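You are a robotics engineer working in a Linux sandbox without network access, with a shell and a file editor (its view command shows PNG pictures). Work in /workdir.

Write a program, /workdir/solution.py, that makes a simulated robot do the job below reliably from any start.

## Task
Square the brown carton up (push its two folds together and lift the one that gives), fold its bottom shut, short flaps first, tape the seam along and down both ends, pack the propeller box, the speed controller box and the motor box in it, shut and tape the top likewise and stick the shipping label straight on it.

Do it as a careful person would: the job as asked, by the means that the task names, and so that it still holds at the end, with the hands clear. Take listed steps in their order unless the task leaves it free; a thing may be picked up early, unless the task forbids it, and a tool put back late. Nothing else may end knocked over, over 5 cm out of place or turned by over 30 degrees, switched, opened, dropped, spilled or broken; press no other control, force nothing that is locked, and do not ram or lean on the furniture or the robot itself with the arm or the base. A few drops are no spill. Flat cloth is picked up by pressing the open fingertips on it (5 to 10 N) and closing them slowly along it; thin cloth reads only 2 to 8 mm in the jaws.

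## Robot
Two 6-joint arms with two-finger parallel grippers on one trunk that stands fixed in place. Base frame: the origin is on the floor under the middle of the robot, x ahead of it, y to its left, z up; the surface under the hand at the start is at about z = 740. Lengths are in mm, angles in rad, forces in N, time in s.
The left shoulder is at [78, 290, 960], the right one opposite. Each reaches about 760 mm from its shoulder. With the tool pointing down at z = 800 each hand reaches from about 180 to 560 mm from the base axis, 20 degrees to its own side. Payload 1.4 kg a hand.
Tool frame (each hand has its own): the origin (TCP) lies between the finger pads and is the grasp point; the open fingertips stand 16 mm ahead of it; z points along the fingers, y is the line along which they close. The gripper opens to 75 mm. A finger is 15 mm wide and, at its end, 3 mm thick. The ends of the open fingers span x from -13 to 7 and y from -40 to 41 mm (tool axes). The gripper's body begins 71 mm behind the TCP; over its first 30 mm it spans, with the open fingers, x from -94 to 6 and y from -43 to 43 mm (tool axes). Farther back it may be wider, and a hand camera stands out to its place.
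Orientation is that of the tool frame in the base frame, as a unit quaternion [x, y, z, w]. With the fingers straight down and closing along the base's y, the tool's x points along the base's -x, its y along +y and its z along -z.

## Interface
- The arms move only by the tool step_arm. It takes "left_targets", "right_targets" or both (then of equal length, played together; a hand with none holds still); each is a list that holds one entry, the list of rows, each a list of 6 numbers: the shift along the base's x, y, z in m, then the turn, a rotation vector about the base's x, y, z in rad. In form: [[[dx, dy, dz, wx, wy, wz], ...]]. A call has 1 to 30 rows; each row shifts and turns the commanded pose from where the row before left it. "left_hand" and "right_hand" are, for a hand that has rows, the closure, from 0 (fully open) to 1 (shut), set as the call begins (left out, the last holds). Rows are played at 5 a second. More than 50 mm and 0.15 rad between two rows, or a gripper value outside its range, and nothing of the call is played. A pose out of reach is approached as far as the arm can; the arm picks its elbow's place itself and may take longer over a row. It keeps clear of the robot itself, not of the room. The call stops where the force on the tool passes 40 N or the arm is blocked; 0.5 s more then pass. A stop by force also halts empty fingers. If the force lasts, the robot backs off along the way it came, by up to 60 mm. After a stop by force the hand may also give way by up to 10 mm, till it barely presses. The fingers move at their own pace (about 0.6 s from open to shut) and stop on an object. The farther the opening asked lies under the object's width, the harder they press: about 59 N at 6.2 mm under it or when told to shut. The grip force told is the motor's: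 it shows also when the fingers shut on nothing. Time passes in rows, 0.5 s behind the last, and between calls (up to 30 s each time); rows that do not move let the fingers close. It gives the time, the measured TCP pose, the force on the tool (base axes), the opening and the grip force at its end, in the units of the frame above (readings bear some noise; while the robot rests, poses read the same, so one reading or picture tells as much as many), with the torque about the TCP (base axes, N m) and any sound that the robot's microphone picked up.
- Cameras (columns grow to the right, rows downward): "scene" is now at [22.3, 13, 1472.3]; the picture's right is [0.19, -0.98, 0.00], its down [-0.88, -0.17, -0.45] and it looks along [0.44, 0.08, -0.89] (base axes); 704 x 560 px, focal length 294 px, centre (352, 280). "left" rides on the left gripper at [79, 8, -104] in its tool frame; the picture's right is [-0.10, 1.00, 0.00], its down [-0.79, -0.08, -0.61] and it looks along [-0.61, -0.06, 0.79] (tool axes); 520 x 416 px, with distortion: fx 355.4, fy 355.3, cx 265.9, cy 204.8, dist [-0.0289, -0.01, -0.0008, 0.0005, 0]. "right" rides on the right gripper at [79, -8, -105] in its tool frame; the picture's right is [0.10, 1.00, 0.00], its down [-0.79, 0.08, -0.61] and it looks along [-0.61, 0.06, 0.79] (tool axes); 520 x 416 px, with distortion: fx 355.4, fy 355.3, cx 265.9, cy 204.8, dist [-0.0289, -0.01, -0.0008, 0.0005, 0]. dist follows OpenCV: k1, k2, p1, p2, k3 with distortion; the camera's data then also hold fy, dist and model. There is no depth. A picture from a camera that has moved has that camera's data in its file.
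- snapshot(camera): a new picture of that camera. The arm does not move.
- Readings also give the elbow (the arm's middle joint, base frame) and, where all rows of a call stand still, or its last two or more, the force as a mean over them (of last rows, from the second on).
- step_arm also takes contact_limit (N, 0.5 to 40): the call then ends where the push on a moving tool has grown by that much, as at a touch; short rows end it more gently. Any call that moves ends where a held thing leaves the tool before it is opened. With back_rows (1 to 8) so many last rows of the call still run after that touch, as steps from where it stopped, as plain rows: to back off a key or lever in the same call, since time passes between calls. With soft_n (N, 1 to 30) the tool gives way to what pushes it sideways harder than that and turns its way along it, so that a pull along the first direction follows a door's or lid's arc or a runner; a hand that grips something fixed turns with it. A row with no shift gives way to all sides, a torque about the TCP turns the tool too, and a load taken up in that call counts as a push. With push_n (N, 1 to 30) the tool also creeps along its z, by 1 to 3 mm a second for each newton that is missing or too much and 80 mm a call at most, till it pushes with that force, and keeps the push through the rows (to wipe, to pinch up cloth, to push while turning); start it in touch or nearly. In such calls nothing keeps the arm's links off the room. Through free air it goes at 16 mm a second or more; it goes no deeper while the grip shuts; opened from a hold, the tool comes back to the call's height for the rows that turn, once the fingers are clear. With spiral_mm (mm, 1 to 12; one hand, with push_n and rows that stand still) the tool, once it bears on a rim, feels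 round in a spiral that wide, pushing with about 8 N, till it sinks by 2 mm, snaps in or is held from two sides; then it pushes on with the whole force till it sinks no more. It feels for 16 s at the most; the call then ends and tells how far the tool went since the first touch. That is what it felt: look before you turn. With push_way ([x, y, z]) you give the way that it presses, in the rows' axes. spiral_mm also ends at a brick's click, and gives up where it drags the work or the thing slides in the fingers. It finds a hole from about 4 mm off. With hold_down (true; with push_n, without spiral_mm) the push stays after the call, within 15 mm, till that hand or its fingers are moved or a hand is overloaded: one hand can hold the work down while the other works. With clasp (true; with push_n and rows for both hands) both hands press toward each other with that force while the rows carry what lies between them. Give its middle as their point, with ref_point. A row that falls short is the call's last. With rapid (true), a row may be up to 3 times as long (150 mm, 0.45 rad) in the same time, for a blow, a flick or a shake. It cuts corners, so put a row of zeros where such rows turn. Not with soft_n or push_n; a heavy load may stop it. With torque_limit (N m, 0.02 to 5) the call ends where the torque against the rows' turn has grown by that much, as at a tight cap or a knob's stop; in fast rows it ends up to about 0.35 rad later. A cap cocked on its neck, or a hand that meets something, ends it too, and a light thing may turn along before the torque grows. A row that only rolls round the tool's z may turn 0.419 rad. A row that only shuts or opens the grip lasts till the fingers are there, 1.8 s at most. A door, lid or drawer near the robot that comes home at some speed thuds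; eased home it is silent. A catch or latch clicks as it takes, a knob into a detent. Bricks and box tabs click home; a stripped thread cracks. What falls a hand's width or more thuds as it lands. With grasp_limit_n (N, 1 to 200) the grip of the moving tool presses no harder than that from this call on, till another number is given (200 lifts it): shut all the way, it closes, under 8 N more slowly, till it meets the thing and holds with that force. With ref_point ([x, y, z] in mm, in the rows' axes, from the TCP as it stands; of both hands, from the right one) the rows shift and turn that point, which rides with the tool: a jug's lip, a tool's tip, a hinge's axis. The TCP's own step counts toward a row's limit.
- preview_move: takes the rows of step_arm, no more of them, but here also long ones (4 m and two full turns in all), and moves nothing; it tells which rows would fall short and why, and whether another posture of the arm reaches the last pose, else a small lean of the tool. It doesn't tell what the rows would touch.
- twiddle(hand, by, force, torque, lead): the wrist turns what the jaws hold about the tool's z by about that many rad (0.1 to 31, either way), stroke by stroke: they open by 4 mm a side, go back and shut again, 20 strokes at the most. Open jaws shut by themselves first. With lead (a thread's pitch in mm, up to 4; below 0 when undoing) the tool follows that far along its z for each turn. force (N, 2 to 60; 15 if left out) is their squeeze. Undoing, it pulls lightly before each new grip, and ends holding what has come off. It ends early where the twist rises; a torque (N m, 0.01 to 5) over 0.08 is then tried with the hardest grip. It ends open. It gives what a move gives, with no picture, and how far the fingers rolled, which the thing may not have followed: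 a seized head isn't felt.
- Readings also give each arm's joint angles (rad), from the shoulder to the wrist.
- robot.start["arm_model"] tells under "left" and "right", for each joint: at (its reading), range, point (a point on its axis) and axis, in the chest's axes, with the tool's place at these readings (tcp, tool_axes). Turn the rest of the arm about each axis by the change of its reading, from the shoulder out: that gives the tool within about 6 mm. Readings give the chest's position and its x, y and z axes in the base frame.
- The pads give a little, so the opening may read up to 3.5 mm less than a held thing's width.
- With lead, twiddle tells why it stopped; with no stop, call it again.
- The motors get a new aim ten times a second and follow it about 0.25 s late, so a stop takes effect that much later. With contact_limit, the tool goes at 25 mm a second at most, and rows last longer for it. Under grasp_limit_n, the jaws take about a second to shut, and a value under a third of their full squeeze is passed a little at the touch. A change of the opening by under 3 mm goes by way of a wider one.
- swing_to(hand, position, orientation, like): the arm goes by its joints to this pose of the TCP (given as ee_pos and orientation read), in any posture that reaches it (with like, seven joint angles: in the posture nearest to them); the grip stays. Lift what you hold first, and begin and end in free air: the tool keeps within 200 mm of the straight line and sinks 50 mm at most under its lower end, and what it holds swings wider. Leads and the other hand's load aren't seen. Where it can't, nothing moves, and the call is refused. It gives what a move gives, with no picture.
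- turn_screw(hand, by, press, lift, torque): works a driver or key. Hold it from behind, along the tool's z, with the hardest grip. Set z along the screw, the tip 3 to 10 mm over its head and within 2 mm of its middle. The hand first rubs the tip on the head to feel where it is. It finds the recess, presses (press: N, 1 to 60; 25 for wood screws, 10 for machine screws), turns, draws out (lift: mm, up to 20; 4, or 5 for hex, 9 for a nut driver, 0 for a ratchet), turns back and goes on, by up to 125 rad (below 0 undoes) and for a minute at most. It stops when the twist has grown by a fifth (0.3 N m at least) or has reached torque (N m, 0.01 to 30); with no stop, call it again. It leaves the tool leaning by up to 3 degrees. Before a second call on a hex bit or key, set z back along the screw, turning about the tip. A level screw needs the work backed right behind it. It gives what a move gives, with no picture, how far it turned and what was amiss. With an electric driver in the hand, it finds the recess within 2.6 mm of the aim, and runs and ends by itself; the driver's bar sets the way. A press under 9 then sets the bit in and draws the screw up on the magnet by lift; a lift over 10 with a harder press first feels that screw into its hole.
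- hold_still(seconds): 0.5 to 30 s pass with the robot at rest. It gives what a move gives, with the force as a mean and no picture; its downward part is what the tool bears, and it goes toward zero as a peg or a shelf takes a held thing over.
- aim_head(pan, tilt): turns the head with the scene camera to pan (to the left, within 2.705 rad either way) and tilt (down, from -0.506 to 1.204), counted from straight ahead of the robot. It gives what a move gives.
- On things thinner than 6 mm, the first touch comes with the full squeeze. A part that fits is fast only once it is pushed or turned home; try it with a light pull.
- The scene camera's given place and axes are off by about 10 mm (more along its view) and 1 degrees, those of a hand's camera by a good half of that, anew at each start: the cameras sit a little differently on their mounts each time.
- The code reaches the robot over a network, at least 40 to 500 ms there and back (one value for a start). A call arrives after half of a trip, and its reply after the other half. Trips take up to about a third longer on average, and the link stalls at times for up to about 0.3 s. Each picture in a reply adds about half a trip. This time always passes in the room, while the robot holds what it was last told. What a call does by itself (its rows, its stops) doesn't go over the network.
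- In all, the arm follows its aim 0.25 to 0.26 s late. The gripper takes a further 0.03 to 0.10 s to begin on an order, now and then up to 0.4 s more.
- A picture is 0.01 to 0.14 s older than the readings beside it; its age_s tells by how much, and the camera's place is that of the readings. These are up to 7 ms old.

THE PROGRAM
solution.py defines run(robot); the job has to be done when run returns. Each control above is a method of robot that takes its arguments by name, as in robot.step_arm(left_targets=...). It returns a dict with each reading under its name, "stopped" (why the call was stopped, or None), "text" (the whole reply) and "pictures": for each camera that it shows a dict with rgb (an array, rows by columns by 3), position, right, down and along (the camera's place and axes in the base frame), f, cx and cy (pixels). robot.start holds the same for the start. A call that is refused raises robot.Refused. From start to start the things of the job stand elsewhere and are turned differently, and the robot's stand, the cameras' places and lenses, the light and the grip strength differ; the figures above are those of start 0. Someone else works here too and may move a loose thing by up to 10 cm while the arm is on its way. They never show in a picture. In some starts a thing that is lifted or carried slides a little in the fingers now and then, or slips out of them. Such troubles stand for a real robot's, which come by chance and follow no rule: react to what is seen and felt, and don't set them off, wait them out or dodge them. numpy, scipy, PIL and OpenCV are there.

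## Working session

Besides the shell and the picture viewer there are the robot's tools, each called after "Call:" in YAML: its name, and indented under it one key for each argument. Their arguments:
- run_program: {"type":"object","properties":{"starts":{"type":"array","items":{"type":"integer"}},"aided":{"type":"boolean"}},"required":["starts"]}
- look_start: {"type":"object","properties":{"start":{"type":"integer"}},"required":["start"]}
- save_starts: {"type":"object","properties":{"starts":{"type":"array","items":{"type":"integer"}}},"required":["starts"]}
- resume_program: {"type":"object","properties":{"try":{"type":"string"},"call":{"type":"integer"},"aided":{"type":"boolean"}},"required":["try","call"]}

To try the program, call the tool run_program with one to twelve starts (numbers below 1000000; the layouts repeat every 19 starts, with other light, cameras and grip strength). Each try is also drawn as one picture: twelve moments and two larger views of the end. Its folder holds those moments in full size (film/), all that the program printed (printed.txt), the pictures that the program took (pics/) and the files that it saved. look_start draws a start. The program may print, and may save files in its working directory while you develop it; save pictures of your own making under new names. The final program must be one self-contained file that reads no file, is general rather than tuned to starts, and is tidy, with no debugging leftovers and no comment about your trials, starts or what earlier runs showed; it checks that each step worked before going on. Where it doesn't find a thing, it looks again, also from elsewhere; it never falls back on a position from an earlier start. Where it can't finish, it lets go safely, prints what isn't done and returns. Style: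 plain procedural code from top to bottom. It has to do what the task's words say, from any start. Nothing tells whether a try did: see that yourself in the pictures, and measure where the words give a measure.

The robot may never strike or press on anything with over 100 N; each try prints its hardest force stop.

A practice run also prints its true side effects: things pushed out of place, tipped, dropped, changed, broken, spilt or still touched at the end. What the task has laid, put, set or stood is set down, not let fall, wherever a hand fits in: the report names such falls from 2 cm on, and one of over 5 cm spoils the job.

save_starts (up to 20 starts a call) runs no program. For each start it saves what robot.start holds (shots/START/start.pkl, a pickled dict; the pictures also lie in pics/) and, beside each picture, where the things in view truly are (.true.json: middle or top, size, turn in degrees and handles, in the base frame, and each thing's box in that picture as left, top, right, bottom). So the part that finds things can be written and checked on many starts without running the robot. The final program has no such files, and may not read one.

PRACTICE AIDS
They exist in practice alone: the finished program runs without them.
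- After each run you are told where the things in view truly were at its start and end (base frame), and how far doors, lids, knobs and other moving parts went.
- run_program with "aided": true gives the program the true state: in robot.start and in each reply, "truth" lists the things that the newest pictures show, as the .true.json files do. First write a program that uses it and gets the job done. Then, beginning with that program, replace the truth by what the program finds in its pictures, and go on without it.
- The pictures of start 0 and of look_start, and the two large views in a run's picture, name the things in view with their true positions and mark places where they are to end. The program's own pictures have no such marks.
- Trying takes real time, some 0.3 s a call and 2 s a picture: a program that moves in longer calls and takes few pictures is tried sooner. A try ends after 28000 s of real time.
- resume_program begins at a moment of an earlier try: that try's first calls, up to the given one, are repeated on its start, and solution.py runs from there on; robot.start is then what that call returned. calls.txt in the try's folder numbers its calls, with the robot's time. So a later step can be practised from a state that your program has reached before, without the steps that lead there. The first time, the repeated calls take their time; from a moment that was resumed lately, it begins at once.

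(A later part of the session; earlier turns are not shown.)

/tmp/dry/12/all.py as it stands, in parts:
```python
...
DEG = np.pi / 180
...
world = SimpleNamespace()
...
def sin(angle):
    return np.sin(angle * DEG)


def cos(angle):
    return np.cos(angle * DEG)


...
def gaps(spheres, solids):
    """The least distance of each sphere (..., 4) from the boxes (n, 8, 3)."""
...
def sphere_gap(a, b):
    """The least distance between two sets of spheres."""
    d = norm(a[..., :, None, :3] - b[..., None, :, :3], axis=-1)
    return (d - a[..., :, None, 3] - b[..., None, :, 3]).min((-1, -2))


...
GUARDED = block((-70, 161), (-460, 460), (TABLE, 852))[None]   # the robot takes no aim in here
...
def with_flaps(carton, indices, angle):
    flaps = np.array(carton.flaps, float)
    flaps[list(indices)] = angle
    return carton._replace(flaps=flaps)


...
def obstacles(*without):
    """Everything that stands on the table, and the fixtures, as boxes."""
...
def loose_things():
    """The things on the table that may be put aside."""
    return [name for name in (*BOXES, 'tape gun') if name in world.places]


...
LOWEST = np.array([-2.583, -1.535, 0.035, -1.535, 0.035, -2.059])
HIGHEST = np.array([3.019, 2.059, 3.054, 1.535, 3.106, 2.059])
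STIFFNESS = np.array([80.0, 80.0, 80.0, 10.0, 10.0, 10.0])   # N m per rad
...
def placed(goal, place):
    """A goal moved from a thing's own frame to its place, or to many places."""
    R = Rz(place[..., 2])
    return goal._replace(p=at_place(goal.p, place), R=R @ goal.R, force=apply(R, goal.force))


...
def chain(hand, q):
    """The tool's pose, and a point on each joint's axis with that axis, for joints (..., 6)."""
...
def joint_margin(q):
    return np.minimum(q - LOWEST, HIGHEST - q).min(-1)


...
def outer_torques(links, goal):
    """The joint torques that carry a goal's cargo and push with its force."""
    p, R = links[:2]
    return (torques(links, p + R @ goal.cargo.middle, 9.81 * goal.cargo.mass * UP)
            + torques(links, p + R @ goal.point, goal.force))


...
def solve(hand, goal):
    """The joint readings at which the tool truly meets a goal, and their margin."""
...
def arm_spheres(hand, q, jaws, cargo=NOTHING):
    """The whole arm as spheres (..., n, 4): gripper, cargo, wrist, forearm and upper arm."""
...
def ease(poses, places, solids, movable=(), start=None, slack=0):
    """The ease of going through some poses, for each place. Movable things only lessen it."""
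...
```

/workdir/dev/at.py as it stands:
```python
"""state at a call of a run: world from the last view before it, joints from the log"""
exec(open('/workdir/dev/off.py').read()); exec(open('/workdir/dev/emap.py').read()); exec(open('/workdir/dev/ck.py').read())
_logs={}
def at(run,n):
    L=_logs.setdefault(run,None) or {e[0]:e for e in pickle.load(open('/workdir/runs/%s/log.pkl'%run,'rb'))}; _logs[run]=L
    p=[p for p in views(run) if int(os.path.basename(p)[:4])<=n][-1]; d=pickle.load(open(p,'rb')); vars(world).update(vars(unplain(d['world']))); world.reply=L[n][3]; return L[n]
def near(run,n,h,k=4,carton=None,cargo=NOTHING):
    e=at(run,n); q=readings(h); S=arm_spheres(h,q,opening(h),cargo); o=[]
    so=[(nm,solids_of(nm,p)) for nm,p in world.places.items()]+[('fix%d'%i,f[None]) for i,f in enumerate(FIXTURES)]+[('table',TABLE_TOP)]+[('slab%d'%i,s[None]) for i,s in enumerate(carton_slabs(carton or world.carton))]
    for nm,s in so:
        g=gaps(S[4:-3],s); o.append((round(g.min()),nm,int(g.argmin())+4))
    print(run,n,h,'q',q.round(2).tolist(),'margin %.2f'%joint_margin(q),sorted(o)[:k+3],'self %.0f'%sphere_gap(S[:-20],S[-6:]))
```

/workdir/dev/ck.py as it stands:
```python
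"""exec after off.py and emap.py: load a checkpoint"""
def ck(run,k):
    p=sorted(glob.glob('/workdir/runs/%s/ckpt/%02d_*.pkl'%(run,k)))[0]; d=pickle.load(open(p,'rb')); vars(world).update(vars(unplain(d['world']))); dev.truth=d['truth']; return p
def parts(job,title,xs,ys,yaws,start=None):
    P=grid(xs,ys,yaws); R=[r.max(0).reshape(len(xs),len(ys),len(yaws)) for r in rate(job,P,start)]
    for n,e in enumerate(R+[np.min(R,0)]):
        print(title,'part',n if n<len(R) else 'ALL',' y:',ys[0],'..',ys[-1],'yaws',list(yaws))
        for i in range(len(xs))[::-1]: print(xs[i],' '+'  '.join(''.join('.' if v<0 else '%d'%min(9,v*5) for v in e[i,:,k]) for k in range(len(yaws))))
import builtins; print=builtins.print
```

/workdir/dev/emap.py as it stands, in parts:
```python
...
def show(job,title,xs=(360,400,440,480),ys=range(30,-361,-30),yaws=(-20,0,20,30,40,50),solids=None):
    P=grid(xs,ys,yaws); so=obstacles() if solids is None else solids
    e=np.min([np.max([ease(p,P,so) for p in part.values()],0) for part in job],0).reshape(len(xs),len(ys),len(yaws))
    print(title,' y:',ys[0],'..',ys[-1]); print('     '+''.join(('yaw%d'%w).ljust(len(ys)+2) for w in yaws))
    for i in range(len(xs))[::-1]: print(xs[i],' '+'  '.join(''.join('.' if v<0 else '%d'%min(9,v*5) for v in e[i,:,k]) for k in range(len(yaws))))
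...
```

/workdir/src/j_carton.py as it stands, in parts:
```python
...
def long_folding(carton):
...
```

```bash
cd /workdir; for f in runs/059*/out.txt; do echo $f $(grep -A2 ">> arrange long_folding" $f | grep "ease max" | awk '{print $3}' | tr '\n' ' '); done; f=runs/059_start64/out.txt; n=$(grep -n "PRINT fold" $f | cut -d: -f1); sed -n "$((n+50)),$((n+190))p" $f | grep "STEP\|>> carry\|<<\|TRUE\|PRINT" | cut -c1-125 | sed 's/  */ /g; s/\[ /[/g' | head -14; cat dev/emap.py; cat dev/off.py | head -30
```

```text
runs/059_start60/out.txt 1.00 1.25 1.25 1.25
runs/059_start61/out.txt 1.25 1.25 0.31 1.24 0.81
runs/059_start62/out.txt 1.01 1.25 1.25 1.25
runs/059_start63/out.txt 1.25 1.25 0.19 0.60 0.58 1.25
runs/059_start64/out.txt 1.25 1.25 0.01 0.27 0.05 0.23 0.16 0.23
runs/059_start65/out.txt 1.25 1.25 0.35 1.25 1.25
runs/059_start66/out.txt 0.55 1.25 1.25 -0.27 1.07 0.91
runs/059_start67/out.txt 0.91 1.25 -0.07 0.56 0.53 0.55
runs/059_start68/out.txt 1.25 1.25 0.59 1.25 0.83
runs/059_start69/out.txt 1.25 1.25 0.91 0.86
runs/059_start71/out.txt 0.80 1.25 1.25 0.74 1.25 1.25
runs/059_start73/out.txt 1.24 1.25 -0.09 0.55 0.26 0.56
 TRUE T3 [342.8 -248.9 4.6] wall 88 flaps [90 90 90 87 1 87 0 88] known 11101111 res 0.6 err [-6.1 0.5 0.1]
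 600 >> carry long_folding
 TRUE T3 [343. -248.8 4.7] wall 88 flaps [90 90 90 87 1 87 0 88] known 11101111 res 0.6 err [-6.2 0.6 0. ]
 613 >> carry long_folding
 TRUE T3 [341.6 -248.6 5.1] wall 88 flaps [90 90 90 87 1 87 0 88] known 11101111 res 0.7 err [-6.2 0.4 0.3]
 << arrange [None]
 TRUE T3 [343.3 -247.7 5.9] wall 88 flaps [90 90 90 87 1 88 40 88] known 11101111 res 0.7 err [-6.2 0.3 0.1]
 << arrange [None]
 TRUE T3 [345.1 -247. 7. ] wall 88 flaps [90 90 90 87 41 88 40 88] known 11101111 res 0.8 err [-7.4 0.2 0.2]
STEP 11 tape the top cpu 200
 661 >> carry taping
 TRUE T3 [428.1 -211.8 35.7] wall 88 flaps [90 90 90 87 41 88 40 88] known 11101111 res 0.7 err [-8.1 -0.1 0.4]
"""ease maps; exec after off.py"""
world.places={}; world.carton=None; world.maybe=[]; world.packed=[]; world.label_grasp=None
world.arms={h:SimpleNamespace(errors=np.zeros(24)) for h in HANDS}
def show(job,title,xs=(360,400,440,480),ys=range(30,-361,-30),yaws=(-20,0,20,30,40,50),solids=None):
    P=grid(xs,ys,yaws); so=obstacles() if solids is None else solids
    e=np.min([np.max([ease(p,P,so) for p in part.values()],0) for part in job],0).reshape(len(xs),len(ys),len(yaws))
    print(title,' y:',ys[0],'..',ys[-1]); print('     '+''.join(('yaw%d'%w).ljust(len(ys)+2) for w in yaws))
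    for i in range(len(xs))[::-1]: print(xs[i],' '+'  '.join(''.join('.' if v<0 else '%d'%min(9,v*5) for v in e[i,:,k]) for k in range(len(yaws))))
def C(turns,wall=90,flaps=np.zeros(8)): return Carton(ZERO,turns,wall,np.array(flaps,float))
def why(poses,place,solids=None):
    place=np.array(place,float); so=obstacles() if solids is None else solids
    for k,pose in enumerate(poses):
        o=[]; A=[]; B=[]
        for h in HANDS:
            if h in pose:
                g=placed(pose[h],place); q,m=solve(h,g); aims=q+outer_torques(chain(h,q),g)/STIFFNESS; S=arm_spheres(h,q,g.jaws,g.cargo); Sa=arm_spheres(h,aims,g.jaws); A.append(S); B.append(Sa)
                mm=np.minimum(q-LOWEST,HIGHEST-q); ma=np.minimum(aims-LOWEST,HIGHEST-aims); gs=gaps(S[:-3],so)
                o.append('%s m%.2f J%d %.2f aimJ%d %.2f gap %.0f(#%d) aimfix %.0f self %.0f'%(h[0],m,mm.argmin()+1,mm.min(),ma.argmin()+1,ma.min(),gs.min(),gs.argmin(),gaps(Sa[:-3],FIXTURES).min(),sphere_gap(Sa[:-20],Sa[-6:])-10))
        if len(A)==2: o.append('arms %.0f %.0f'%(sphere_gap(*A),sphere_gap(*B)))
        print(k,' | '.join(o))
"""offline: exec src + overlay in this namespace, load dumped views"""
import glob, os, sys, pickle
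os.makedirs('/tmp/off', exist_ok=True); os.chdir('/tmp/off')
exec(compile(''.join(open(f).read() for f in sorted(glob.glob('/workdir/src/*.py')) + ['/workdir/dev/overlay.py']), 'src', 'exec'))
def load(path, setworld=True):
    d = pickle.load(open(path, 'rb')); v = SimpleNamespace(**d['view']); v.rgb = cv2.imdecode(d['png'], 1); v.truth = d['truth']; v.path = path
    v.world = d['world']
    if setworld: vars(world).update(vars(unplain(d['world'])))
    if 'prepare' in globals(): prepare(v)
    return v
def views(run, cam=''): return sorted(glob.glob('/workdir/runs/%s/views/*%s.pkl' % (run, cam)))
def mont(ims, cols, path='/tmp/m.png', w=None):
    if w: ims = [cv2.resize(i, (w, int(w * i.shape[0] / i.shape[1])), interpolation=cv2.INTER_AREA if w < i.shape[1] else cv2.INTER_CUBIC) for i in ims]
    H, W = max(i.shape[0] for i in ims), max(i.shape[1] for i in ims); out = np.zeros((H * -(-len(ims) // cols), W * cols, 3), np.uint8)
    for k, i in enumerate(ims): out[k // cols * H:k // cols * H + i.shape[0], k % cols * W:k % cols * W + i.shape[1]] = i
    cv2.imwrite(path, out[..., ::-1])
S8 = (1, 2, 4, 6, 9, 12, 14, 18)
def calibrated(s):
    """views of run 042 with their calibrated cameras, moved into the true frame"""
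    E = pickle.load(open('/workdir/dev/cal042.pkl', 'rb'))[s]; vs = [load(p) for p in views('042_start%d' % s)]
    L = {e[0]: e for e in pickle.load(open('/workdir/runs/042_start%d/log.pkl' % s, 'rb'))}; dev.truth = {}
    c = np.r_[E['true'][:2], 0]; R = Rz(-E['carton'][2])
    for v in vs:
        if v.camera != 'scene': v.q = v.q - BACKLASH * L[v.n][4][v.camera][2]
        place_view(v, E[v.camera]); v.p = c + R @ (v.p - c - E['carton'] * [1, 1, 0]); v.R = R @ v.R; dev.truth.update(v.truth)
    return vs
def ortho(v, place, z, half, k=3, R=None):
    g = np.stack(np.meshgrid(np.arange(-half[0] * k, half[0] * k), -np.arange(-half[1] * k, half[1] * k)), -1) / k
    P = np.dstack([g, 0 * g[..., 0]]); P = at_place((P if R is None else P @ R.T) + np.array(z if np.ndim(z) else [0, 0, z]), place)
    return cv2.remap(v.rgb, project(v, P).astype(np.float32), None, cv2.INTER_CUBIC)
```

```bash
cd /workdir; cat > /tmp/t.py <<'E'
exec(open('/workdir/dev/at.py').read())
import sys
def print(*a): sys.stdout.write(' '.join(str(x) for x in a)+'\n')
for run,n in (('059_start64',522),('059_start67',None),('059_start73',None)):
    if n is None:
        import re
        n=int(re.findall(r'CHECKPOINT step 10 call (\d+)',open('/workdir/runs/%s/out.txt'%run).read())[0])
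    at(run,n); c=with_flaps(world.carton,[4,6],0); world.carton=c
    print(run,c.place, world.front, (world.arms['left'].errors[:6]/DEG).round(1))
    so=obstacles('carton',*loose_things())
    show(long_folding(c),'long',xs=(320,335,350,365,380,395,410),ys=range(-130,-311,-20),yaws=(-18,-10,-2,6,14,22),solids=so)
    for pl in ([365,-205,-7],[335,-250,6]):
        for k,pose in enumerate(long_folding(c)[0][None][1:]):
            g=placed(pose['left'],np.array(pl,float)); q,m=solve('left',g); aims=q+outer_torques(chain('left',q),g)/STIFFNESS
            Sa=arm_spheres('left',aims-world.arms['left'].errors[:6],g.jaws); S=arm_spheres('left',q,g.jaws)
            mm=np.minimum(q-LOWEST,HIGHEST-q)
            e=ease([pose],np.array([pl],float),so)[0]
            if e<0.7: print(pl,k,'ease %.2f m %.2f J%d %.2f aim %.2f guard %.0f self %.0f gap %.0f'%(e,m,mm.argmin()+1,mm.min(),joint_margin(aims),gaps(Sa[:-3],GUARDED).min(),sphere_gap(Sa[:-20],Sa[-6:])-10,gaps(S,so).min()), q.round(2))
E
python3 /tmp/t.py
```

```text
059_start64 [ 364.6 -206.3   -7.4] 190 [-0.  -0.1  0.2 -0.  -1.2 -1.1]
long  y: -130 .. -310
     yaw-18      yaw-10      yaw-2       yaw6        yaw14       yaw22       
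410  ..........  ..0000002.  ..00000014  ...0000002  ...0000001  ...1000036
395  ....000...  ..00000032  ..00000014  ...0000002  ...0.00023  ...0222233
380  ...00001..  ..00000035  ..00000014  ...0000002  ....000035  ..........
365  ..0000021.  ..00000035  ..00000014  ....000013  ....011233  ..........
350  .000000341  0000000034  ...0000014  ....000044  ..........  ..........
335  .000000344  .000000034  ....000124  .....11133  ..........  ..........
320  0000000345  ...0000034  .....00244  ..........  ..........  ..........
[365, -205, -7] 0 ease 0.50 m 0.25 J5 0.25 aim 0.28 guard 132 self 231 gap 10 [ 0.6  1.   1.7 -0.9  0.3  1. ]
[365, -205, -7] 4 ease 0.55 m 0.15 J4 0.15 aim 0.27 guard 76 self 208 gap 11 [ 0.7  0.9  2.1 -1.4  0.9 -1.3]
[365, -205, -7] 5 ease 0.03 m 0.51 J5 0.51 aim 0.54 guard 171 self 240 gap 1 [ 0.6  0.8  1.6 -0.3  0.5 -0.4]
[335, -250, 6] 4 ease 0.56 m 0.09 J4 0.09 aim 0.22 guard 8 self 203 gap 11 [ 1.   0.9  2.2 -1.4  1.4 -1.3]
[335, -250, 6] 5 ease 0.29 m 0.86 J4 0.86 aim 0.88 guard 165 self 236 gap 6 [ 0.8  0.7  1.9 -0.7  0.9 -0.2]
059_start67 [ 365.4 -188.4   -5.9] 207.61990429336745 [ 0.3 -0.1 -0.2 -2.   2.4  2.5]
long  y: -130 .. -310
     yaw-18      yaw-10      yaw-2       yaw6        yaw14       yaw22       
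410  ..........  ....000130  ......0014  .......002  ..00....14  ..02112346
395  ....000...  .....00143  ......0014  .0.....002  ...1..0025  ...1222334
380  ....0011..  .....00044  00.....004  ...0...034  ...0011246  ..........
365  ....00132.  0.....0044  .0.....014  ...0...034  ....122333  ..........
350  .....00442  0.....0034  .......134  ....001245  ..........  ..........
335  .....00344  ......0034  ...0...144  ....022333  ..........  ..........
320  .....00244  ..0...0344  ....011244  .........0  ..........  ..........
[365, -205, -7] 4 ease 0.54 m 0.18 J4 0.18 aim 0.30 guard 75 self 208 gap 11 [ 0.7  0.9  2.2 -1.4  0.8 -1.4]
[365, -205, -7] 5 ease -0.02 m 0.44 J5 0.44 aim 0.48 guard 172 self 240 gap -0 [ 0.6  0.8  1.6 -0.3  0.5 -0.5]
[335, -250, 6] 4 ease 0.56 m 0.12 J4 0.12 aim 0.25 guard 8 self 203 gap 11 [ 1.   0.9  2.2 -1.4  1.3 -1.3]
059_start73 [ 374.4 -167.6   -9.3] 282.74221419422804 [ 0.2  0.5  0.4  1.5  0.6 -0.6]
long  y: -130 .. -310
     yaw-18      yaw-10      yaw-2       yaw6        yaw14       yaw22       
410  ..........  ......0220  .......133  .......034  ......0024  ...0001466
395  ......0...  ......0333  .......133  .......034  .....00244  ....122233
380  .....011..  ......0334  .......133  ......0034  ....001456  ........00
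365  .....0222.  ......0334  .......144  .....01244  .....12233  ..........
350  .....03342  ......0334  .....00144  .....01445  .........0  ..........
335  .....03345  ......0344  .....01244  .....02233  ..........  ..........
320  .....03346  .....00344  .....03446  ........00  ..........  ..........
[365, -205, -7] 4 ease 0.51 m 0.12 J4 0.12 aim 0.24 guard 78 self 206 gap 10 [ 0.7  0.9  2.2 -1.4  0.8 -1.3]
[365, -205, -7] 5 ease -0.04 m 0.47 J5 0.47 aim 0.50 guard 172 self 240 gap -1 [ 0.6  0.8  1.6 -0.3  0.5 -0.4]
[335, -250, 6] 4 ease 0.50 m 0.07 J4 0.07 aim 0.20 guard 12 self 201 gap 10 [ 1.   0.9  2.2 -1.5  1.3 -1.2]
[335, -250, 6] 5 ease 0.67 m 0.82 J5 0.82 aim 0.84 guard 169 self 236 gap 13 [ 0.7  0.7  1.9 -0.7  0.9 -0.2]
```

```bash
cd /workdir; cat > /tmp/lat.py <<'E'
import re,glob,sys,numpy as np
num=r'(-?[\d.]+)'
for f in sorted(sum([glob.glob('/workdir/runs/%s*/out.txt'%r) for r in sys.argv[1:]],[])):
    yaw=0; step=0; row=[]
    for l in open(f):
        if l.startswith('STEP'):
            if row: print(f[14:25],step,'yaw %.0f'%yaw0,' '.join(row))
            step=int(l.split()[1]); row=[]
        m=re.search(r'SEEN T\d \[\s*'+num+r'\s+'+num+r'\s+'+num,l)
        if m: yaw=float(m.group(3))
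        if 'PRINT' in l: row.append('!!')
        m=re.search(r'work\s+r \[\s*'+num+r'\s+'+num+r'\s+'+num+r'\s*\] e \[\s*'+num+r'\s+'+num+r'\s+'+num,l)
        if m and step in (6,11):
            v=[float(x) for x in m.groups()]
            if abs(v[2]-919)<1.5 or abs(v[2]-850)<1.5 or (abs(v[2]-864)<1.5 and step==6) or abs(v[2]-795)<1.5:
                c,s=np.cos(np.radians(yaw)),np.sin(np.radians(yaw)); yaw0=yaw
                if abs(v[2]-919)<1.5 or abs(v[2]-850)<1.5: row.append('(%.0f %.0f %.0f)'%(c*v[3]+s*v[4],-s*v[3]+c*v[4],v[5]))
E
python3 /tmp/lat.py 057 059
```

```text
057_start44 6 yaw 35 !! (2 5 3) (-0 4 2) (-3 -3 -1)
057_start44 11 yaw 37 (2 2 0) (-2 5 -1) (-1 -3 -3)
057_start47 6 yaw 40 (3 -2 4) (2 -1 3) (0 -4 1)
057_start47 11 yaw 37 (3 0 3) (3 1 2) (-2 1 0)
057_start51 6 yaw 40 (1 -1 2) (2 -2 2) (-2 -6 2)
057_start51 11 yaw 39 (-1 -1 -3) (-3 1 -4) (-5 -9 -3)
057_start56 6 yaw 40 (0 4 1) (1 1 0) (0 -2 -0)
057_start56 11 yaw 41 !! !! (-1 2 4) (1 -2 5) (-1 -5 2)
057_start58 1 yaw 41 !!
057_start58 5 yaw 41 !! !! !!
057_start59 6 yaw 41 (5 -5 8) (5 -2 8) (-4 -4 3)
057_start59 11 yaw 40 (4 -4 5) (5 1 6) (-1 -1 2)
059_start60 6 yaw 40 (-4 15 -5) (-9 23 -6) !! (-2 9 -3) (-5 14 -3) (-4 -5 -1)
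059_start60 11 yaw 37 (-5 5 -6) (-12 18 -6) !! (-4 6 -3) (-7 16 -3) !! (-2 3 -2) (-4 12 -2) (2 0 -1)
059_start61 6 yaw 41 (-2 2 1) (-1 -1 0) (-1 -4 1)
059_start61 11 yaw 39 !! (3 -2 4) (4 -2 4) (2 -2 4)
059_start62 6 yaw 41 (1 1 1) (-1 2 -1) (-1 1 -3)
059_start62 11 yaw 38 (-1 1 -1) (-1 2 -2) (0 -1 -5)
059_start63 6 yaw 41 (0 0 -0) (1 1 -1) (-0 -2 -0)
059_start63 11 yaw 31 (1 -2 3) (3 -1 3) (-0 -3 2)
059_start64 6 yaw 38 (-1 2 -2) (-3 9 -2) (-3 -3 -1)
059_start64 10 yaw 38 !!
059_start64 11 yaw 36 (-1 3 -3) (-3 8 -2) (-3 -5 -1)
059_start65 6 yaw 41 (4 -4 4) (4 -4 2) (-1 -4 -0)
059_start65 11 yaw 40 (4 -4 5) (3 -3 3) (-4 -4 -0)
059_start66 6 yaw 41 (1 -1 1) (1 2 1) (1 -3 1)
059_start66 11 yaw 37 (0 -0 1) (1 1 1) (1 -5 1)
059_start67 6 yaw 36 !! (-0 1 -1) (1 -3 -1) (-4 -4 0)
059_start67 11 yaw 36 (0 0 -1) (-0 -2 -2) (-4 -3 -1)
059_start68 6 yaw 41 (-2 2 -1) (-1 7 -1) (-5 -4 -2)
059_start68 11 yaw 32 (0 -1 0) (1 5 -0) (-3 -4 -1)
059_start69 6 yaw 41 (2 -1 0) (1 2 -0) (-1 -0 -1)
059_start69 11 yaw 38 (2 -2 2) (1 1 1) (-4 -0 0)
059_start69 12 yaw 38 !!
059_start69 13 yaw 38 !!
059_start71 6 yaw 40 (6 -3 10) (7 0 10) (2 -1 6)
059_start71 8 yaw 40 !! !!
059_start71 11 yaw 38 (4 -3 5) (3 6 6) (1 -1 3)
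059_start73 6 yaw 37 (-1 5 1) (-3 12 0) (-3 -2 -1)
059_start73 8 yaw 37 !!
059_start73 11 yaw 37 (-1 2 0) (-1 7 0) (-8 -5 -1)
```

```bash
cd /workdir; cat > /tmp/re.py <<'E'
import re,glob,sys,numpy as np
num=r'(-?[\d.]+)'
for f in sorted(sum([glob.glob('/workdir/runs/%s*/out.txt'%r) for r in sys.argv[1:]],[])):
    yaw=0; step=0; row=[]; heard=''
    for l in open(f):
        if l.startswith('STEP'):
            if row and step in (6,11): print(f[18:25],step,' '.join(row))
            step=int(l.split()[1]); row=[]; on=True
        m=re.search(r'SEEN T\d \[\s*'+num+r'\s+'+num+r'\s+'+num,l)
        if m: yaw=float(m.group(3))
        if 'PRINT' in l: row.append('!!'); on=True
        if 'HEARD' in l: heard='*'*l.count('rip')
        m=re.search(r'(?:work|settle)\s+r \[\s*'+num+r'\s+'+num+r'\s+'+num+r'\s*\] e \[\s*'+num+r'\s+'+num+r'\s+'+num+r'\s*\] \[.*\] F \[\s*'+num+r'\s+'+num+r'\s+'+num,l)
        if m and step in (6,11):
            v=[float(x) for x in m.groups()]; top=909 if step==6 else 840
            c,s=np.cos(np.radians(yaw)),np.sin(np.radians(yaw))
            if v[2]>top+5 and any('(' in r for r in row[-1:]): on=False
            if on and np.hypot(v[6],v[7])>3.2 and v[2]<top: row.append('%s(%.0f %.0f %.0f F%.1f)'%(heard,c*v[3]+s*v[4],-s*v[3]+c*v[4],v[5],-s*v[6]+c*v[7]))
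            heard=''
E
python3 /tmp/re.py 057 059
```

```text
Traceback (most recent call last):
  File "/tmp/re.py", line 1, in <module>
    import re,glob,sys,numpy as np
  File "/tmp/re.py", line 1, in <module>
    import re,glob,sys,numpy as np
AttributeError: module 're' has no attribute 'compile' (consider renaming '/tmp/re.py' since it has the same name as the standard library module named 're' and prevents importing that standard library module)
```

```bash
cd /workdir; mv /tmp/re.py /tmp/rend.py; rm -rf /tmp/__pycache__; python3 /tmp/rend.py 057 059
```

```text
start44 6 (1 1 -1 F3.5) (-2 -0 -2 F4.4) !! *(-1 -5 -2 F6.2) *(-3 -4 -3 F6.2)
start44 11 (-1 2 0 F3.8) (-0 1 -1 F3.3) *(2 -1 2 F5.6) *(2 -1 1 F5.4)
start47 6 (-2 0 -3 F3.2) *(1 -6 2 F6.2) *(1 -4 1 F5.9)
start47 11 (-2 0 -1 F4.2) (-1 -4 -2 F4.7) *(1 -3 4 F5.8) *(1 -4 3 F5.7)
start51 6 (-0 1 -1 F3.5) (0 0 -2 F3.5) *(1 -8 1 F6.2) *(0 -4 -1 F5.9)
start51 11 (-0 -0 -0 F4.6) (-1 -6 1 F5.9) *(1 -5 1 F6.1) *(0 -4 0 F6.0)
start56 6 (-3 1 -2 F4.7) (-1 -2 -6 F3.7) *(1 -5 1 F6.0) *(0 -6 2 F5.7)
start56 11 (-2 -1 -1 F5.0) (1 -5 -3 F4.3) !! !! *(4 -7 2 F6.1) *(3 -6 0 F6.0)
start59 6 (-1 0 -2 F4.3) (-0 2 -4 F2.9) *(1 -4 0 F5.6) *(2 -4 0 F5.8)
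start59 11 (-3 0 -2 F4.1) (-1 -4 -4 F3.6) *(1 -5 0 F5.7) *(1 -3 -0 F5.6)
start60 6 (-3 0 -2 F4.4) (-3 -2 -2 F4.2) *(1 -5 3 F6.0) *(1 -5 -3 F6.0) !! *(3 -6 4 F5.7) *(3 -6 0 F5.8)
start60 11 (-2 0 -2 F4.3) (1 -6 -2 F5.2) *(1 -2 2 F5.6) *(1 -2 -0 F5.5) !! *(2 -4 2 F5.9) *(2 -3 0 F5.9) !! *(4 -4 1 F5.7) *(3 -3 0 F5.8)
start61 6 (-0 -3 -2 F2.9) (-1 -1 -1 F5.2) (2 -3 -2 F3.5) *(3 -10 5 F6.7) *(3 -10 3 F6.6)
start61 11 (-1 -1 -1 F4.0) (1 -7 -2 F5.1) (4 -10 3 F6.3) (4 -9 1 F6.4) !! *(3 -10 1 F6.3) *(4 -11 -1 F6.3)
start62 6 (-3 2 -2 F3.5) (-1 2 -2 F2.7) *(3 -0 5 F5.7) *(4 1 2 F5.5)
start62 11 (-2 2 -1 F3.9) (2 -5 -5 F4.0) *(1 1 3 F5.4) *(1 1 3 F5.3)
start63 6 (-2 2 -2 F2.6) *(1 -8 2 F6.5) *(1 -8 -0 F6.7)
start63 11 (-2 0 -2 F3.2) (1 -1 -3 F3.9) (-0 0 -2 F4.2) (1 1 1 F4.2) (-1 0 -0 F4.4) (0 0 2 F4.5) *(1 -7 3 F6.3) *(1 -7 2 F6.1)
start64 6 (-1 -1 -4 F5.1) (-0 -0 -4 F3.7) *(1 -9 0 F5.9) *(1 -8 -2 F6.0)
start64 11 (0 0 -1 F3.6) (-2 0 -1 F4.2) *(-0 -7 1 F6.0) *(1 -7 -2 F6.4)
start65 6 (-2 1 -2 F4.1) (-2 -0 -3 F3.7) *(1 -5 3 F6.0) *(1 -4 -0 F6.4)
start65 11 (-2 1 -2 F4.6) (2 -5 -3 F4.4) *(1 -3 2 F5.9) *(1 -4 2 F6.0)
start66 6 (-1 -1 -3 F4.3) (2 -2 -2 F3.7) *(2 -9 2 F6.2) *(2 -9 -0 F6.4)
start66 11 (0 -1 1 F4.4) (1 -4 1 F4.7) *(2 -8 1 F5.8) *(2 -8 0 F5.9)
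start67 6 (-1 -1 -1 F4.5) (-1 -3 -2 F4.3) (-3 -1 -3 F4.8) (0 -1 -3 F3.9) (0 -8 -2 F6.5) (-0 -7 -2 F6.5) !! (-2 -1 -2 F5.0) (-0 0 -3 F4.2) *(1 -9 -0 F6.1) *(1 -9 -2 F6.2)
start67 11 (0 -0 -1 F4.3) (-1 -4 -1 F4.9) *(1 -8 -2 F5.6) *(-0 -7 -5 F5.5)
start68 6 (-2 1 -0 F4.8) (-2 -0 -1 F3.5) *(-2 -2 -3 F5.1) *(-1 -2 -1 F5.1)
start68 11 (-4 1 -5 F4.1) (0 -0 -4 F3.5) *(-2 -2 -3 F5.6) *(-1 -2 -2 F5.3)
start69 6 (-3 1 -4 F3.7) (-1 -0 -4 F3.4) *(1 -6 2 F6.1) *(1 -6 1 F5.9)
start69 11 (-3 -1 -2 F2.5) (-2 0 -1 F3.3) (3 -5 -4 F3.5) *(0 -5 2 F6.1) *(-1 -6 -0 F6.2)
start71 6 (0 2 0 F3.0) (-1 2 -3 F2.1) *(1 -5 2 F5.9) *(0 -5 1 F5.9)
start71 11 (-0 1 -3 F2.9) (-1 -2 -4 F3.5) *(1 -2 0 F5.7) *(1 -2 -1 F5.4)
start73 6 (-4 1 -2 F3.9) (-1 0 -3 F3.2) *(-0 -2 2 F5.6) *(-0 -2 -2 F5.7)
start73 11 (-1 3 2 F4.0) (0 -2 1 F4.8) *(-3 -2 -2 F5.8) *(-2 -2 -3 F5.7)
```

```bash
cd /workdir; for f in runs/05[4-79]*/out.txt; do echo -n "$(echo $f | cut -c6-16):$(grep -c 'HEARD.*snap' $f)/$(grep -c '^STEP \(7\|12\) ' $f) "; done; echo; cat runs/059*/out.txt | grep HEARD | tr ',' '\n' | sed 's/.*HEARD//' | sort | uniq -c; python3 - <<'E'
import glob,re
for f in sorted(glob.glob('/workdir/runs/059*/out.txt')):
    L=open(f).read().split('\n'); o=[]
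    for i,l in enumerate(L):
        if 'HEARD' in l and 'snap' in l:
            k=0;j=i-1
            while True:
                m=re.search(r'work\s+r \[(.*?)\]',L[j])
                m1=re.search(r'work\s+r \[(.*?)\]',L[i+1])
                if m and m.group(1)==m1.group(1): k+=1
                elif m: break
                j-=1
            o.append(k)
    print(f[18:25],o,end='; ')
E
```

```text
054_start48:1/0 055_start48:1/0 056_start48:0/0 057_start44:2/2 057_start47:2/2 057_start51:2/2 057_start56:2/2 057_start58:0/0 057_start59:2/2 059_start60:5/2 059_start61:3/2 059_start62:2/2 059_start63:2/2 059_start64:2/2 059_start65:2/2 059_start66:2/2 059_start67:3/2 059_start68:2/2 059_start69:2/2 059_start71:3/2 059_start73:2/2 
    329  rip
     32  snapTraceback (most recent call last):
  File "<stdin>", line 10, in <module>
AttributeError: 'NoneType' object has no attribute 'group'
```

```bash
cd /workdir; cat src/e_vision.py src/f_finding.py
```

```text
# ------------------------------------------------------------------ seeing

# The ranges of hue, saturation and brightness; the table's brightness is 1.
COLOURS = {'card': ((25, 45), (.2, .85), (.08, 2)), 'tape': ((22, 38), (.54, 1), (.15, 2)),
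           'red': ((-14, 11), (.33, 1), (.15, 2)), 'orange': ((11, 26), (.28, 1), (.2, 2)),
           'green': ((120, 170), (.22, 1), (.12, 2)), 'blue': ((198, 235), (.28, 1), (.27, 2)),
           'slate': ((180, 260), (.06, .36), (.08, .6)), 'dark': ((-60, 300), (0, .4), (0, .4)),
           'light': ((-60, 300), (0, .16), (.45, 3)), 'drawn': ((20, 48), (.11, .85), (.08, 2))}
HEAD_ERRORS = np.r_[8, 8, 12, [DEG] * 3]


def place_view(view, errors):
    """Give a view its camera's true position and axes, from the errors of its arm or head."""
    if view.camera == 'scene':
        view.p, view.R = view.read_p + errors[:3], view.read_R @ rotmat(errors[3:])
    else:
        p, R = true_pose(view.camera, view.q, view.load, errors)
        mount_p, mount_R = world.arms[view.camera].mount
        view.p, view.R = p + R @ (mount_p + errors[12:15]), R @ rotmat(errors[15:18]) @ mount_R
    return view


def project(view, points):
    local = (points - view.p) @ view.R
    xy = local[..., :2] / np.maximum(local[..., 2:], 20)
    k1, k2, p1, p2 = view.dist
    r2 = np.minimum((xy ** 2).sum(-1, keepdims=True), 2)
    near = np.clip(xy, -1.5, 1.5)
    skew = 2 * near * (near @ [[p2], [p1]]) + r2 * [p2, p1]
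    return (xy * (1 + k1 * r2 + k2 * r2 ** 2) + skew) * view.f + view.centre


def on_plane(view, pixel, z):
    """Where the ray through a pixel meets a height, lens distortion aside."""
    ray = view.R @ np.r_[(pixel - view.centre) / view.f, 1]
    return view.p + ray * (z - view.p[2]) / min(ray[2], -0.05)


def paint(mask, corners, value=1):
    hull = cv2.convexHull((16 * corners).astype(np.int32))
    cv2.fillConvexPoly(mask, hull, value, shift=4)


def silhouette(view, solids):
    mask = np.zeros(view.rgb.shape[:2], np.uint8)
    for solid in solids:
        paint(mask, project(view, solid))
    return mask > 0


def prepare(view):
    """Balance a view's colours on the grey table and mark what the robot and the glare of its lamp hide."""
    pixels = view.rgb[::4, ::4].reshape(-1, 3).astype(float)
    grey = pixels[np.ptp(pixels, axis=1) <= 0.2 * pixels.max(1)]
    white = np.median(grey[grey.sum(1) >= np.percentile(grey.sum(1), 65)], 0)
    view.image = (view.rgb / white).astype(np.float32)
    view.hsv = cv2.cvtColor(cv2.GaussianBlur(view.image, (0, 0), 0.6), cv2.COLOR_RGB2HSV)
    view.hsv[..., 0] = (view.hsv[..., 0] + 60) % 360 - 60
    hidden = silhouette(view, FIXTURES[:1] + 8 * AHEAD if view.camera == 'scene' else []).astype(np.uint8)
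    for hand, spheres in view.arms.items():
        for sphere in spheres[:17] if hand == view.camera else spheres:
            if (sphere[:3] - view.p) @ view.R[:, 2] > sphere[3] + 25:
                across = np.linalg.svd((sphere[:3] - view.p)[None])[2][1:]
                paint(hidden, project(view, sphere[:3] + disc(ZERO, sphere[3], [0])[:, :2] @ across))
    view.hidden = hidden > 0
    view.glare = silhouette(view, [] if view.camera == 'scene' else [disc(view.p, 25, [view.p[2] - 100])])
    return view


def take(camera):
    picture = world.robot.snapshot(camera=camera)['pictures'][camera]
    view = SimpleNamespace(
        camera=camera, rgb=picture['rgb'], read_p=np.array(picture['position'], float),
        read_R=np.array([picture[key] for key in ('right', 'down', 'along')], float).T,
        f=np.array([picture['f'], picture.get('fy', picture['f'])]),
        centre=np.array([picture['cx'], picture['cy']]), dist=picture.get('dist', np.zeros(4))[:4],
        arms={hand: spheres_now(hand) for hand in HANDS})
    if camera == 'scene':
        return prepare(place_view(view, world.head_errors))
    arm = world.arms[camera]
    R = view.read_R @ arm.mount[1].T
    view.q = inverse_chain(camera, view.read_p - R @ arm.mount[0], R)[0] - BACKLASH * arm.drift
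    view.load = joint_load(camera, view.q, arm.goal)
    return prepare(place_view(view, arm.errors))


def shows(view, colour):
    low, high = np.array(COLOURS[colour]).T
    return ((view.hsv >= low) & (view.hsv <= high)).all(-1)


def evidence(view, colour, alike=(), covers=()):
    """For each pixel 1 where it has the colour, -1 where it has not, and 0 where there is doubt."""
    found = shows(view, colour)
    doubt = np.where(found, silhouette(view, alike),
                     view.hidden | view.glare | shows(view, 'dark') | silhouette(view, covers))
    if colour == 'slate':
        doubt |= view.hidden
    return np.where(doubt, 0, np.where(found, 1, -1)).astype(np.float32)


def blobs(view, marks, z, count=3):
    """The middles of the largest patches of evidence, as places at a height."""
    mask = cv2.morphologyEx((marks > 0).astype(np.uint8), cv2.MORPH_OPEN, np.ones((2, 2)))
    _, _, stats, middles = cv2.connectedComponentsWithStats(mask)
    order = 1 + np.argsort(-stats[1:, 4])
    places = [(on_plane(view, middles[i], z), on_plane(view, middles[i], TABLE + 60))
              for i in order if stats[i, 4] > 20]
    return [p[:2] for p, low in places if 150 < low[0] < 950 and -950 < low[1] < 520][:count]


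def scorer(view, marks, around, reach, size=220):
    """A function that sums the evidence under solids, less their holes, near some points."""
    uv = project(view, (around.reshape(-1, 1, 3) + reach * (2 * CUBE - 1) * [1, 1, 0]).reshape(-1, 3))
    low, high = np.maximum(uv.min(0), 0), np.minimum(uv.max(0), marks.shape[::-1])
    scale = size / max(*(high - low), 10)
    patch = cv2.warpAffine(cv2.GaussianBlur(marks, (0, 0), 0.8), scale * np.c_[np.eye(2), -low], (size, size))

    def score(solids, holes=()):
        mask = np.zeros((size, size), np.uint8)
        for value, parts in ((1, solids), (0, holes)):
            for part in parts:
                paint(mask, (project(view, part) - low) * scale, value)
        return float(cv2.mean(patch, mask)[0] * cv2.countNonZero(mask)) / scale ** 2
    return score


def climb(score, x, steps, halvings=5):
    """The nearest peak of a score, by a pattern search."""
    x, steps = np.array(x, float), np.diag(np.array(steps, float))
    best = score(x)
    for _ in range(halvings):
        for _ in range(12):
            before = best
            for step in np.vstack([steps, -steps]):
                value = score(x + step)
                if value > best:
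                    best, x = value, x + step
            if best == before:
                break
        steps /= 2
    return x, best


def outline(view, solids, spacing):
    """Points along the silhouette of boxes: their box, its corners' weights and outward normals."""
    index, weights, normals = [], [], []
    corners = project(view, solids)
    for i, uv in enumerate(corners):
        hull = cv2.convexHull(uv.astype(np.float32), returnPoints=False)[:, 0]
        for a, b in zip(hull, np.roll(hull, 1)):
            run = uv[b] - uv[a]
            count = int(min(norm(run), 700) / spacing)
            t = (np.arange(count)[:, None] + 0.5) / max(count, 1)
            index += [i] * count
            weights += list((1 - t) * np.eye(8)[a] + t * np.eye(8)[b])
            normals += [unit(run[::-1] * [-1, 1])] * count
    index, weights, normals = np.array(index, int), np.reshape(weights, (-1, 8)), np.reshape(normals, (-1, 2))
    uv = project(view, (weights[:, None] @ solids[index])[:, 0])
    covered = silhouette(view, solids)
    keep = ((uv > 6) & (uv < np.array(covered.shape[::-1]) - 7)).all(1)
    for distance in (2, 3.5, 6):
        x, y = np.round((uv + distance * normals) * keep[:, None]).astype(int).T
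        keep &= ~covered[y, x] & ~view.hidden[y, x]
    return index[keep], weights[keep], normals[keep], uv[keep]


def card_edges(view, solids, reach):
    """Where the card really meets a light background along the outline of the boxes."""
    index, weights, normals, uv = outline(view, solids, 4 if view.camera == 'scene' else 8)
    t = np.arange(-reach - 4, reach + 4.1, 0.5)
    at = (np.vstack([uv, [0, 0]])[:, None] + t[:, None] * np.vstack([normals, [0, 0]])[:, None]).astype(np.float32)
    layers = np.dstack([view.image[..., 2], shows(view, 'card'), shows(view, 'light')]).astype(np.float32)
    blue, card, light = np.moveaxis(cv2.blur(cv2.remap(layers, at, None, cv2.INTER_LINEAR), (3, 1))[:-1], -1, 0)
    rise = blue[:, 9:-7] - blue[:, 7:-9]
    fits = (np.maximum(card[:, :-16], card[:, 3:-13]) > 0.6) & (light[:, 14:-2] > 0.6)
    score = rise * fits * (1 - 0.5 * np.abs(t[8:-8]) / reach)
    row, k = np.arange(len(uv)), 1 + score[:, 1:-1].argmax(1)
    a, b, c = (rise[row, k + d] for d in (-1, 0, 1))
    offset = t[8 + k] + 0.5 * np.clip(0.5 * (a - c) / np.minimum(a - 2 * b + c, -1e-6), -1, 1)
    good = score[row, k] > 0.05
    return SimpleNamespace(view=view, index=index[good], weights=weights[good], normals=normals[good],
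                           uv=(uv + offset[:, None] * normals)[good], sought=len(uv))


def edge_misses(edges, solids):
    """By how many pixels the boxes' outline misses each edge point."""
    points = (edges.weights[:, None] @ solids[edges.index])[:, 0]
    return ((project(edges.view, points) - edges.uv) * edges.normals).sum(1)


def softened(misses, scale=0.7):
    """Residuals in which gross misses count for little."""
    return np.sign(misses) * scale * np.sqrt(np.log1p((misses / scale) ** 2))


def viewpoints(hand, target, distances, room):
    """Many free poses from which the hand's camera has a target in view, and their joints."""
    random = np.random.default_rng(0)
    count = 1500
    R = (Rz(random.uniform(-180, 180, count)) @ Ry(-75 * random.uniform(0, 1, count))
         @ Rz(random.uniform(-180, 180, count)) @ DOWN)
    sight = R @ unit(np.array([-0.42, 0, 0.9]))
    p = target - sight * random.uniform(*distances, (count, 1)) - R @ world.arms[hand].mount[0]
    q, margin = inverse_chain(hand, p, R)
    good = np.flatnonzero((margin > 0.2) & (sight[:, 2] < -0.55))
    spheres = arm_spheres(hand, q[good], 75)
    good = good[(clearance(spheres, np.concatenate([obstacles(), TABLE_TOP])) > room)
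                & (sphere_gap(spheres, spheres_now(OTHER[hand])) > 60)]
    return [Goal(p[i], R[i], jaws=75.0) for i in good], q[good]


def spread_views(hand, target, count):
    """Poses that view a target with the arm in postures as unlike as can be, in a short tour."""
    for farthest in (400, 470, 540):
        goals, q = viewpoints(hand, target, (290, farthest), 45)
        if len(goals) > 2 * count:
            break
    if len(goals) <= count:
        return goals
    q = q * [1.5, 1.5, 1.5, 1, 1, 0.5]
    chosen = [norm(q - q.mean(0), axis=1).argmin()]
    while len(chosen) < count:
        chosen.append(norm(q[:, None] - q[chosen], axis=2).min(1).argmax())
    tour = [chosen.pop(0)]
    while chosen:
        tour.append(chosen.pop(np.abs(q[chosen] - q[tour[-1]])[:, 3:].sum(1).argmin()))
    return [goals[i] for i in tour]


def open_tips(view, errors):
    """Where the ends of the open fingers should lie in their own camera's picture."""
    p, R = true_pose(view.camera, view.q, view.load, errors)
    return project(view, p + grid([3.45], (39.65, -39.65), [16]) @ R.T)


def seen_tips(views):
    """Where those ends do lie: they stay dark in all of a hand's pictures."""
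    bright = np.percentile([view.image.max(2) for view in views], 75, axis=0).astype(np.float32)
    tips = []
    for middle in open_tips(views[0], world.arms[views[0].camera].errors):
        dark = cv2.resize(cv2.getRectSubPix(bright, (121, 161), tuple(middle)), None, fx=4, fy=4) < 0.5
        labels = cv2.connectedComponents(dark.astype(np.uint8))[1]
        y, x = np.nonzero(labels == np.bincount(labels[-1], dark[-1]).argmax())
        top = y < y.min() + 20
        tips.append(middle + (np.array([x[top].mean(), y[top].mean()]) + 0.5) / 4 - [60.5, 80.5])
    return np.array(tips)


def fit_errors(views):
    """The errors of both arms and of the head with which all views show one and the same carton."""
    shape = carton_slabs(world.carton._replace(place=ZERO))
    spread = np.r_[ARM_ERRORS, ARM_ERRORS, HEAD_ERRORS, 100, 100, 100]

    def assume(x):
        errors = dict(zip((*HANDS, 'scene', 'carton'), np.split(x * spread, (24, 48, 54))))
        for view in views:
            place_view(view, errors[view.camera])
        return errors, at_place(shape, world.carton.place + errors['carton'])

    def residuals(x):
        errors, solids = assume(x)
        misses = np.concatenate([edge_misses(found, solids) for found in edges])
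        tips_off = np.ravel([open_tips(own[hand][0], errors[hand]) - tips[hand] for hand in HANDS])
        return np.r_[x, 0.4 * softened(misses, reach / 2), 1.2 * softened(tips_off, 2 * reach)]

    own = {hand: [view for view in views if view.camera == hand] for hand in HANDS}
    tips = {hand: seen_tips(own[hand]) for hand in HANDS}
    edges, x = [], np.zeros(57)
    for view in views:
        score = scorer(view, evidence(view, 'card'), assume(x)[1], 100)
        shift = climb(lambda d: score(at_place(shape, world.carton.place + d[:3]) + d[3] * UP),
                      np.zeros(4), (16, 16, 4, 8))[0]
        edges.append(card_edges(view, at_place(shape, world.carton.place + shift[:3]) + shift[3] * UP, 10))
    for reach in (8, 4, 2):
        x = least_squares(residuals, x, max_nfev=8).x
        errors, solids = assume(x)
        edges = [card_edges(view, solids, reach + 1) for view in views]
    return errors, [np.abs(edge_misses(found, solids)) for found in edges]


# ------------------------------------------------------------------ finding the things

def looks_of(name):
    """A thing's colour, its parts of that colour, its white parts, and how it may be turned."""
    if name in BOXES:
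        length, width, height = BOXES[name]
        xs, ys, top = (-length / 2, length / 2), (-width / 2, width / 2), TABLE + height
        parts = [block(xs, (-0.1 * width, ys[1]), [top]), block(xs, ys, (top - height / 4, top))]
        parts += [block([x], ys, (TABLE, top)) for x in xs]
        stripe = block(xs, (-0.43 * width, -0.1 * width), [top])
        return BOX_COLOURS[name], parts, [stripe], range(-180, 180, 15)
    if name == 'tape gun':
        hub = disc((39, 9), 36, [GUN_HEIGHT + 24])
        handle = block((-152, -22), (-26.5, -6.5), (GUN_HEIGHT - 14, GUN_HEIGHT + 15))
        return 'red', [hub, handle], [], range(-180, 180, 12)
    if name == 'label feeder':
        return 'slate', [FEEDER], [LABEL], range(-75, 76, 15)
    return 'drawn', DRAWINGS, [], range(-40, 41, 8)


def brown_things(without):
    """The things of the carton's colour, as boxes."""
    solids = list(carton_slabs(world.carton)) if world.carton and without != 'carton' else []
    for name, parts in (('tape gun', GUN_SOLIDS[1:] + GUN_HEIGHT * UP), ('leaflet', np.array(DRAWINGS))):
        if name in world.places and name != without:
            solids += list(at_place(parts, world.places[name]))
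    return solids


def without_print(view, layer):
    size = 5 if view.camera == 'scene' else 9
    return cv2.morphologyEx(layer, cv2.MORPH_CLOSE, np.ones((size, size)))


def whiteness(view):
    """Evidence for white paper, which is brighter than the table around it."""
    level = (np.clip(view.image.max(2), 0, 2) * 127).astype(np.uint8)
    around = cv2.medianBlur(level, 61 if view.camera == 'scene' else 181) / 127
    white = without_print(view, view.image.min(2)) > 1.08 * around
    return np.where(view.hidden | view.glare, 0, np.where(white, 1, -1)).astype(np.float32)


def find(view, name, near=None, least=0.35):
    """Where a thing is in a view, or None if it is not seen well enough; in doubt it has stayed near."""
    colour, parts, whites, yaws = looks_of(name)
    distance = np.inf if near is None or view.camera == 'scene' else norm(np.r_[near[:2], TABLE] - view.p)
    covers = [slab for slab in (carton_slabs(world.carton) if world.carton else ())
              if norm(slab.mean(0) - view.p) < distance - 30]
    marks = evidence(view, colour, brown_things(name) if colour == 'drawn' else (), covers)
    white = whiteness(view) if whites else 0 * marks
    if name in BOXES:
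        marks, white = without_print(view, marks), np.maximum(white, -0.3)

    def laid(place):
        return [at_place(part, place) for part in parts], [at_place(part, place) for part in whites]

    def area(place):
        solids, holes = laid(place)
        size = scorer(view, np.ones_like(marks), np.vstack(solids), 12)
        return size(solids, holes) + 0.25 * size(holes)

    def doubt(place):
        return pull and pull * min(norm(place[:2] - near[:2]) / 25, 1)

    def fit(starts, reach, steps):
        around = np.vstack([at_place(np.vstack(parts), place) for place in starts])
        coloured, blank = scorer(view, marks, around, reach), scorer(view, white, around, reach)

        def score(place):
            solids, holes = laid(place)
            return coloured(solids, holes) + (0.5 * blank(holes) if whites else 0) - doubt(place)
        return [climb(score, start, steps, 4) for start in sorted(starts, key=score)[-4:]]

    anchors = [part.mean(0) for part in parts]
    pull = 0.18 * area(near) if distance < np.inf else 0
    fits = [] if near is None else fit([near], 60, (12, 12, 6))
    for patches in zip(*[blobs(view, marks, anchor[2], 4 if name == 'leaflet' else 2) for anchor in anchors]):
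        fits += fit([np.r_[middle - (Rz(yaw) @ anchor)[:2], yaw]
                     for middle, anchor in zip(patches, anchors) for yaw in yaws], 30, (6, 6, 6))
    if not fits:
        return None
    place, score = fit([max(fits, key=lambda found: found[1])[0]], 12, (2, 2, 1))[0]
    score += doubt(place)
    world.quality = score / max(area(place), 1)
    return np.r_[place[:2], wrap(place[2])] if score > max(least * area(place), 30) else None


def shift_carton(view, marks, belief):
    """The carton moved, with its shape as believed, to where it best fits a view; and its score."""
    shape = carton_slabs(belief._replace(place=ZERO))
    starts = [belief.place]
    for middle in blobs(view, marks, shape[..., 2].mean(), 1):
        starts += [np.r_[middle, belief.place[2] + turn] for turn in range(-45, 46, 15)]
    patch = scorer(view, marks, np.vstack([at_place(shape, start) for start in starts]), 60, 300)

    def score(place):
        return patch(at_place(shape, place)) - 0.1 * norm(place - belief.place)
    fits = [climb(score, start, (12, 12, 6), 4) for start in (belief.place, max(starts, key=score))]
    place, best = max(fits, key=lambda found: found[1])
    return belief._replace(place=place), best


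def find_carton(view, beliefs):
    """The carton's place and shape in a view, from the shapes that it may have; or None."""
    marks = evidence(view, 'card', brown_things('carton'))
    belief = max((shift_carton(view, marks, belief) for belief in beliefs), key=lambda found: found[1])[0]
    spread = np.r_[30, 30, 15, 10 if belief.wall > 4 else 0.3, np.where(np.abs(belief.flaps - 45) < 38, 10, 2)]
    patch = scorer(view, marks, carton_slabs(belief), 40)

    def shaped(x):
        x = x * spread
        return Carton(belief.place + x[:3], belief.turns, belief.wall + x[3], belief.flaps + x[4:])

    x, score = climb(lambda x: patch(carton_slabs(shaped(x))) - 4 * x @ x, np.zeros(12),
                     [0.15] * 3 + [1] * 9, 3)
    for reach in (4, 2):
        edges = card_edges(view, carton_slabs(shaped(x)), reach)
        x = least_squares(lambda x: np.r_[x, 0.7 * softened(edge_misses(edges, carton_slabs(shaped(x))))],
                          x, max_nfev=8).x
    area = silhouette(view, carton_slabs(shaped(x))).sum()
    world.quality = score / max(area, 1), len(edges.uv), edges.sought
    return shaped(x) if score > 0.4 * area and len(edges.uv) > 15 else None
```

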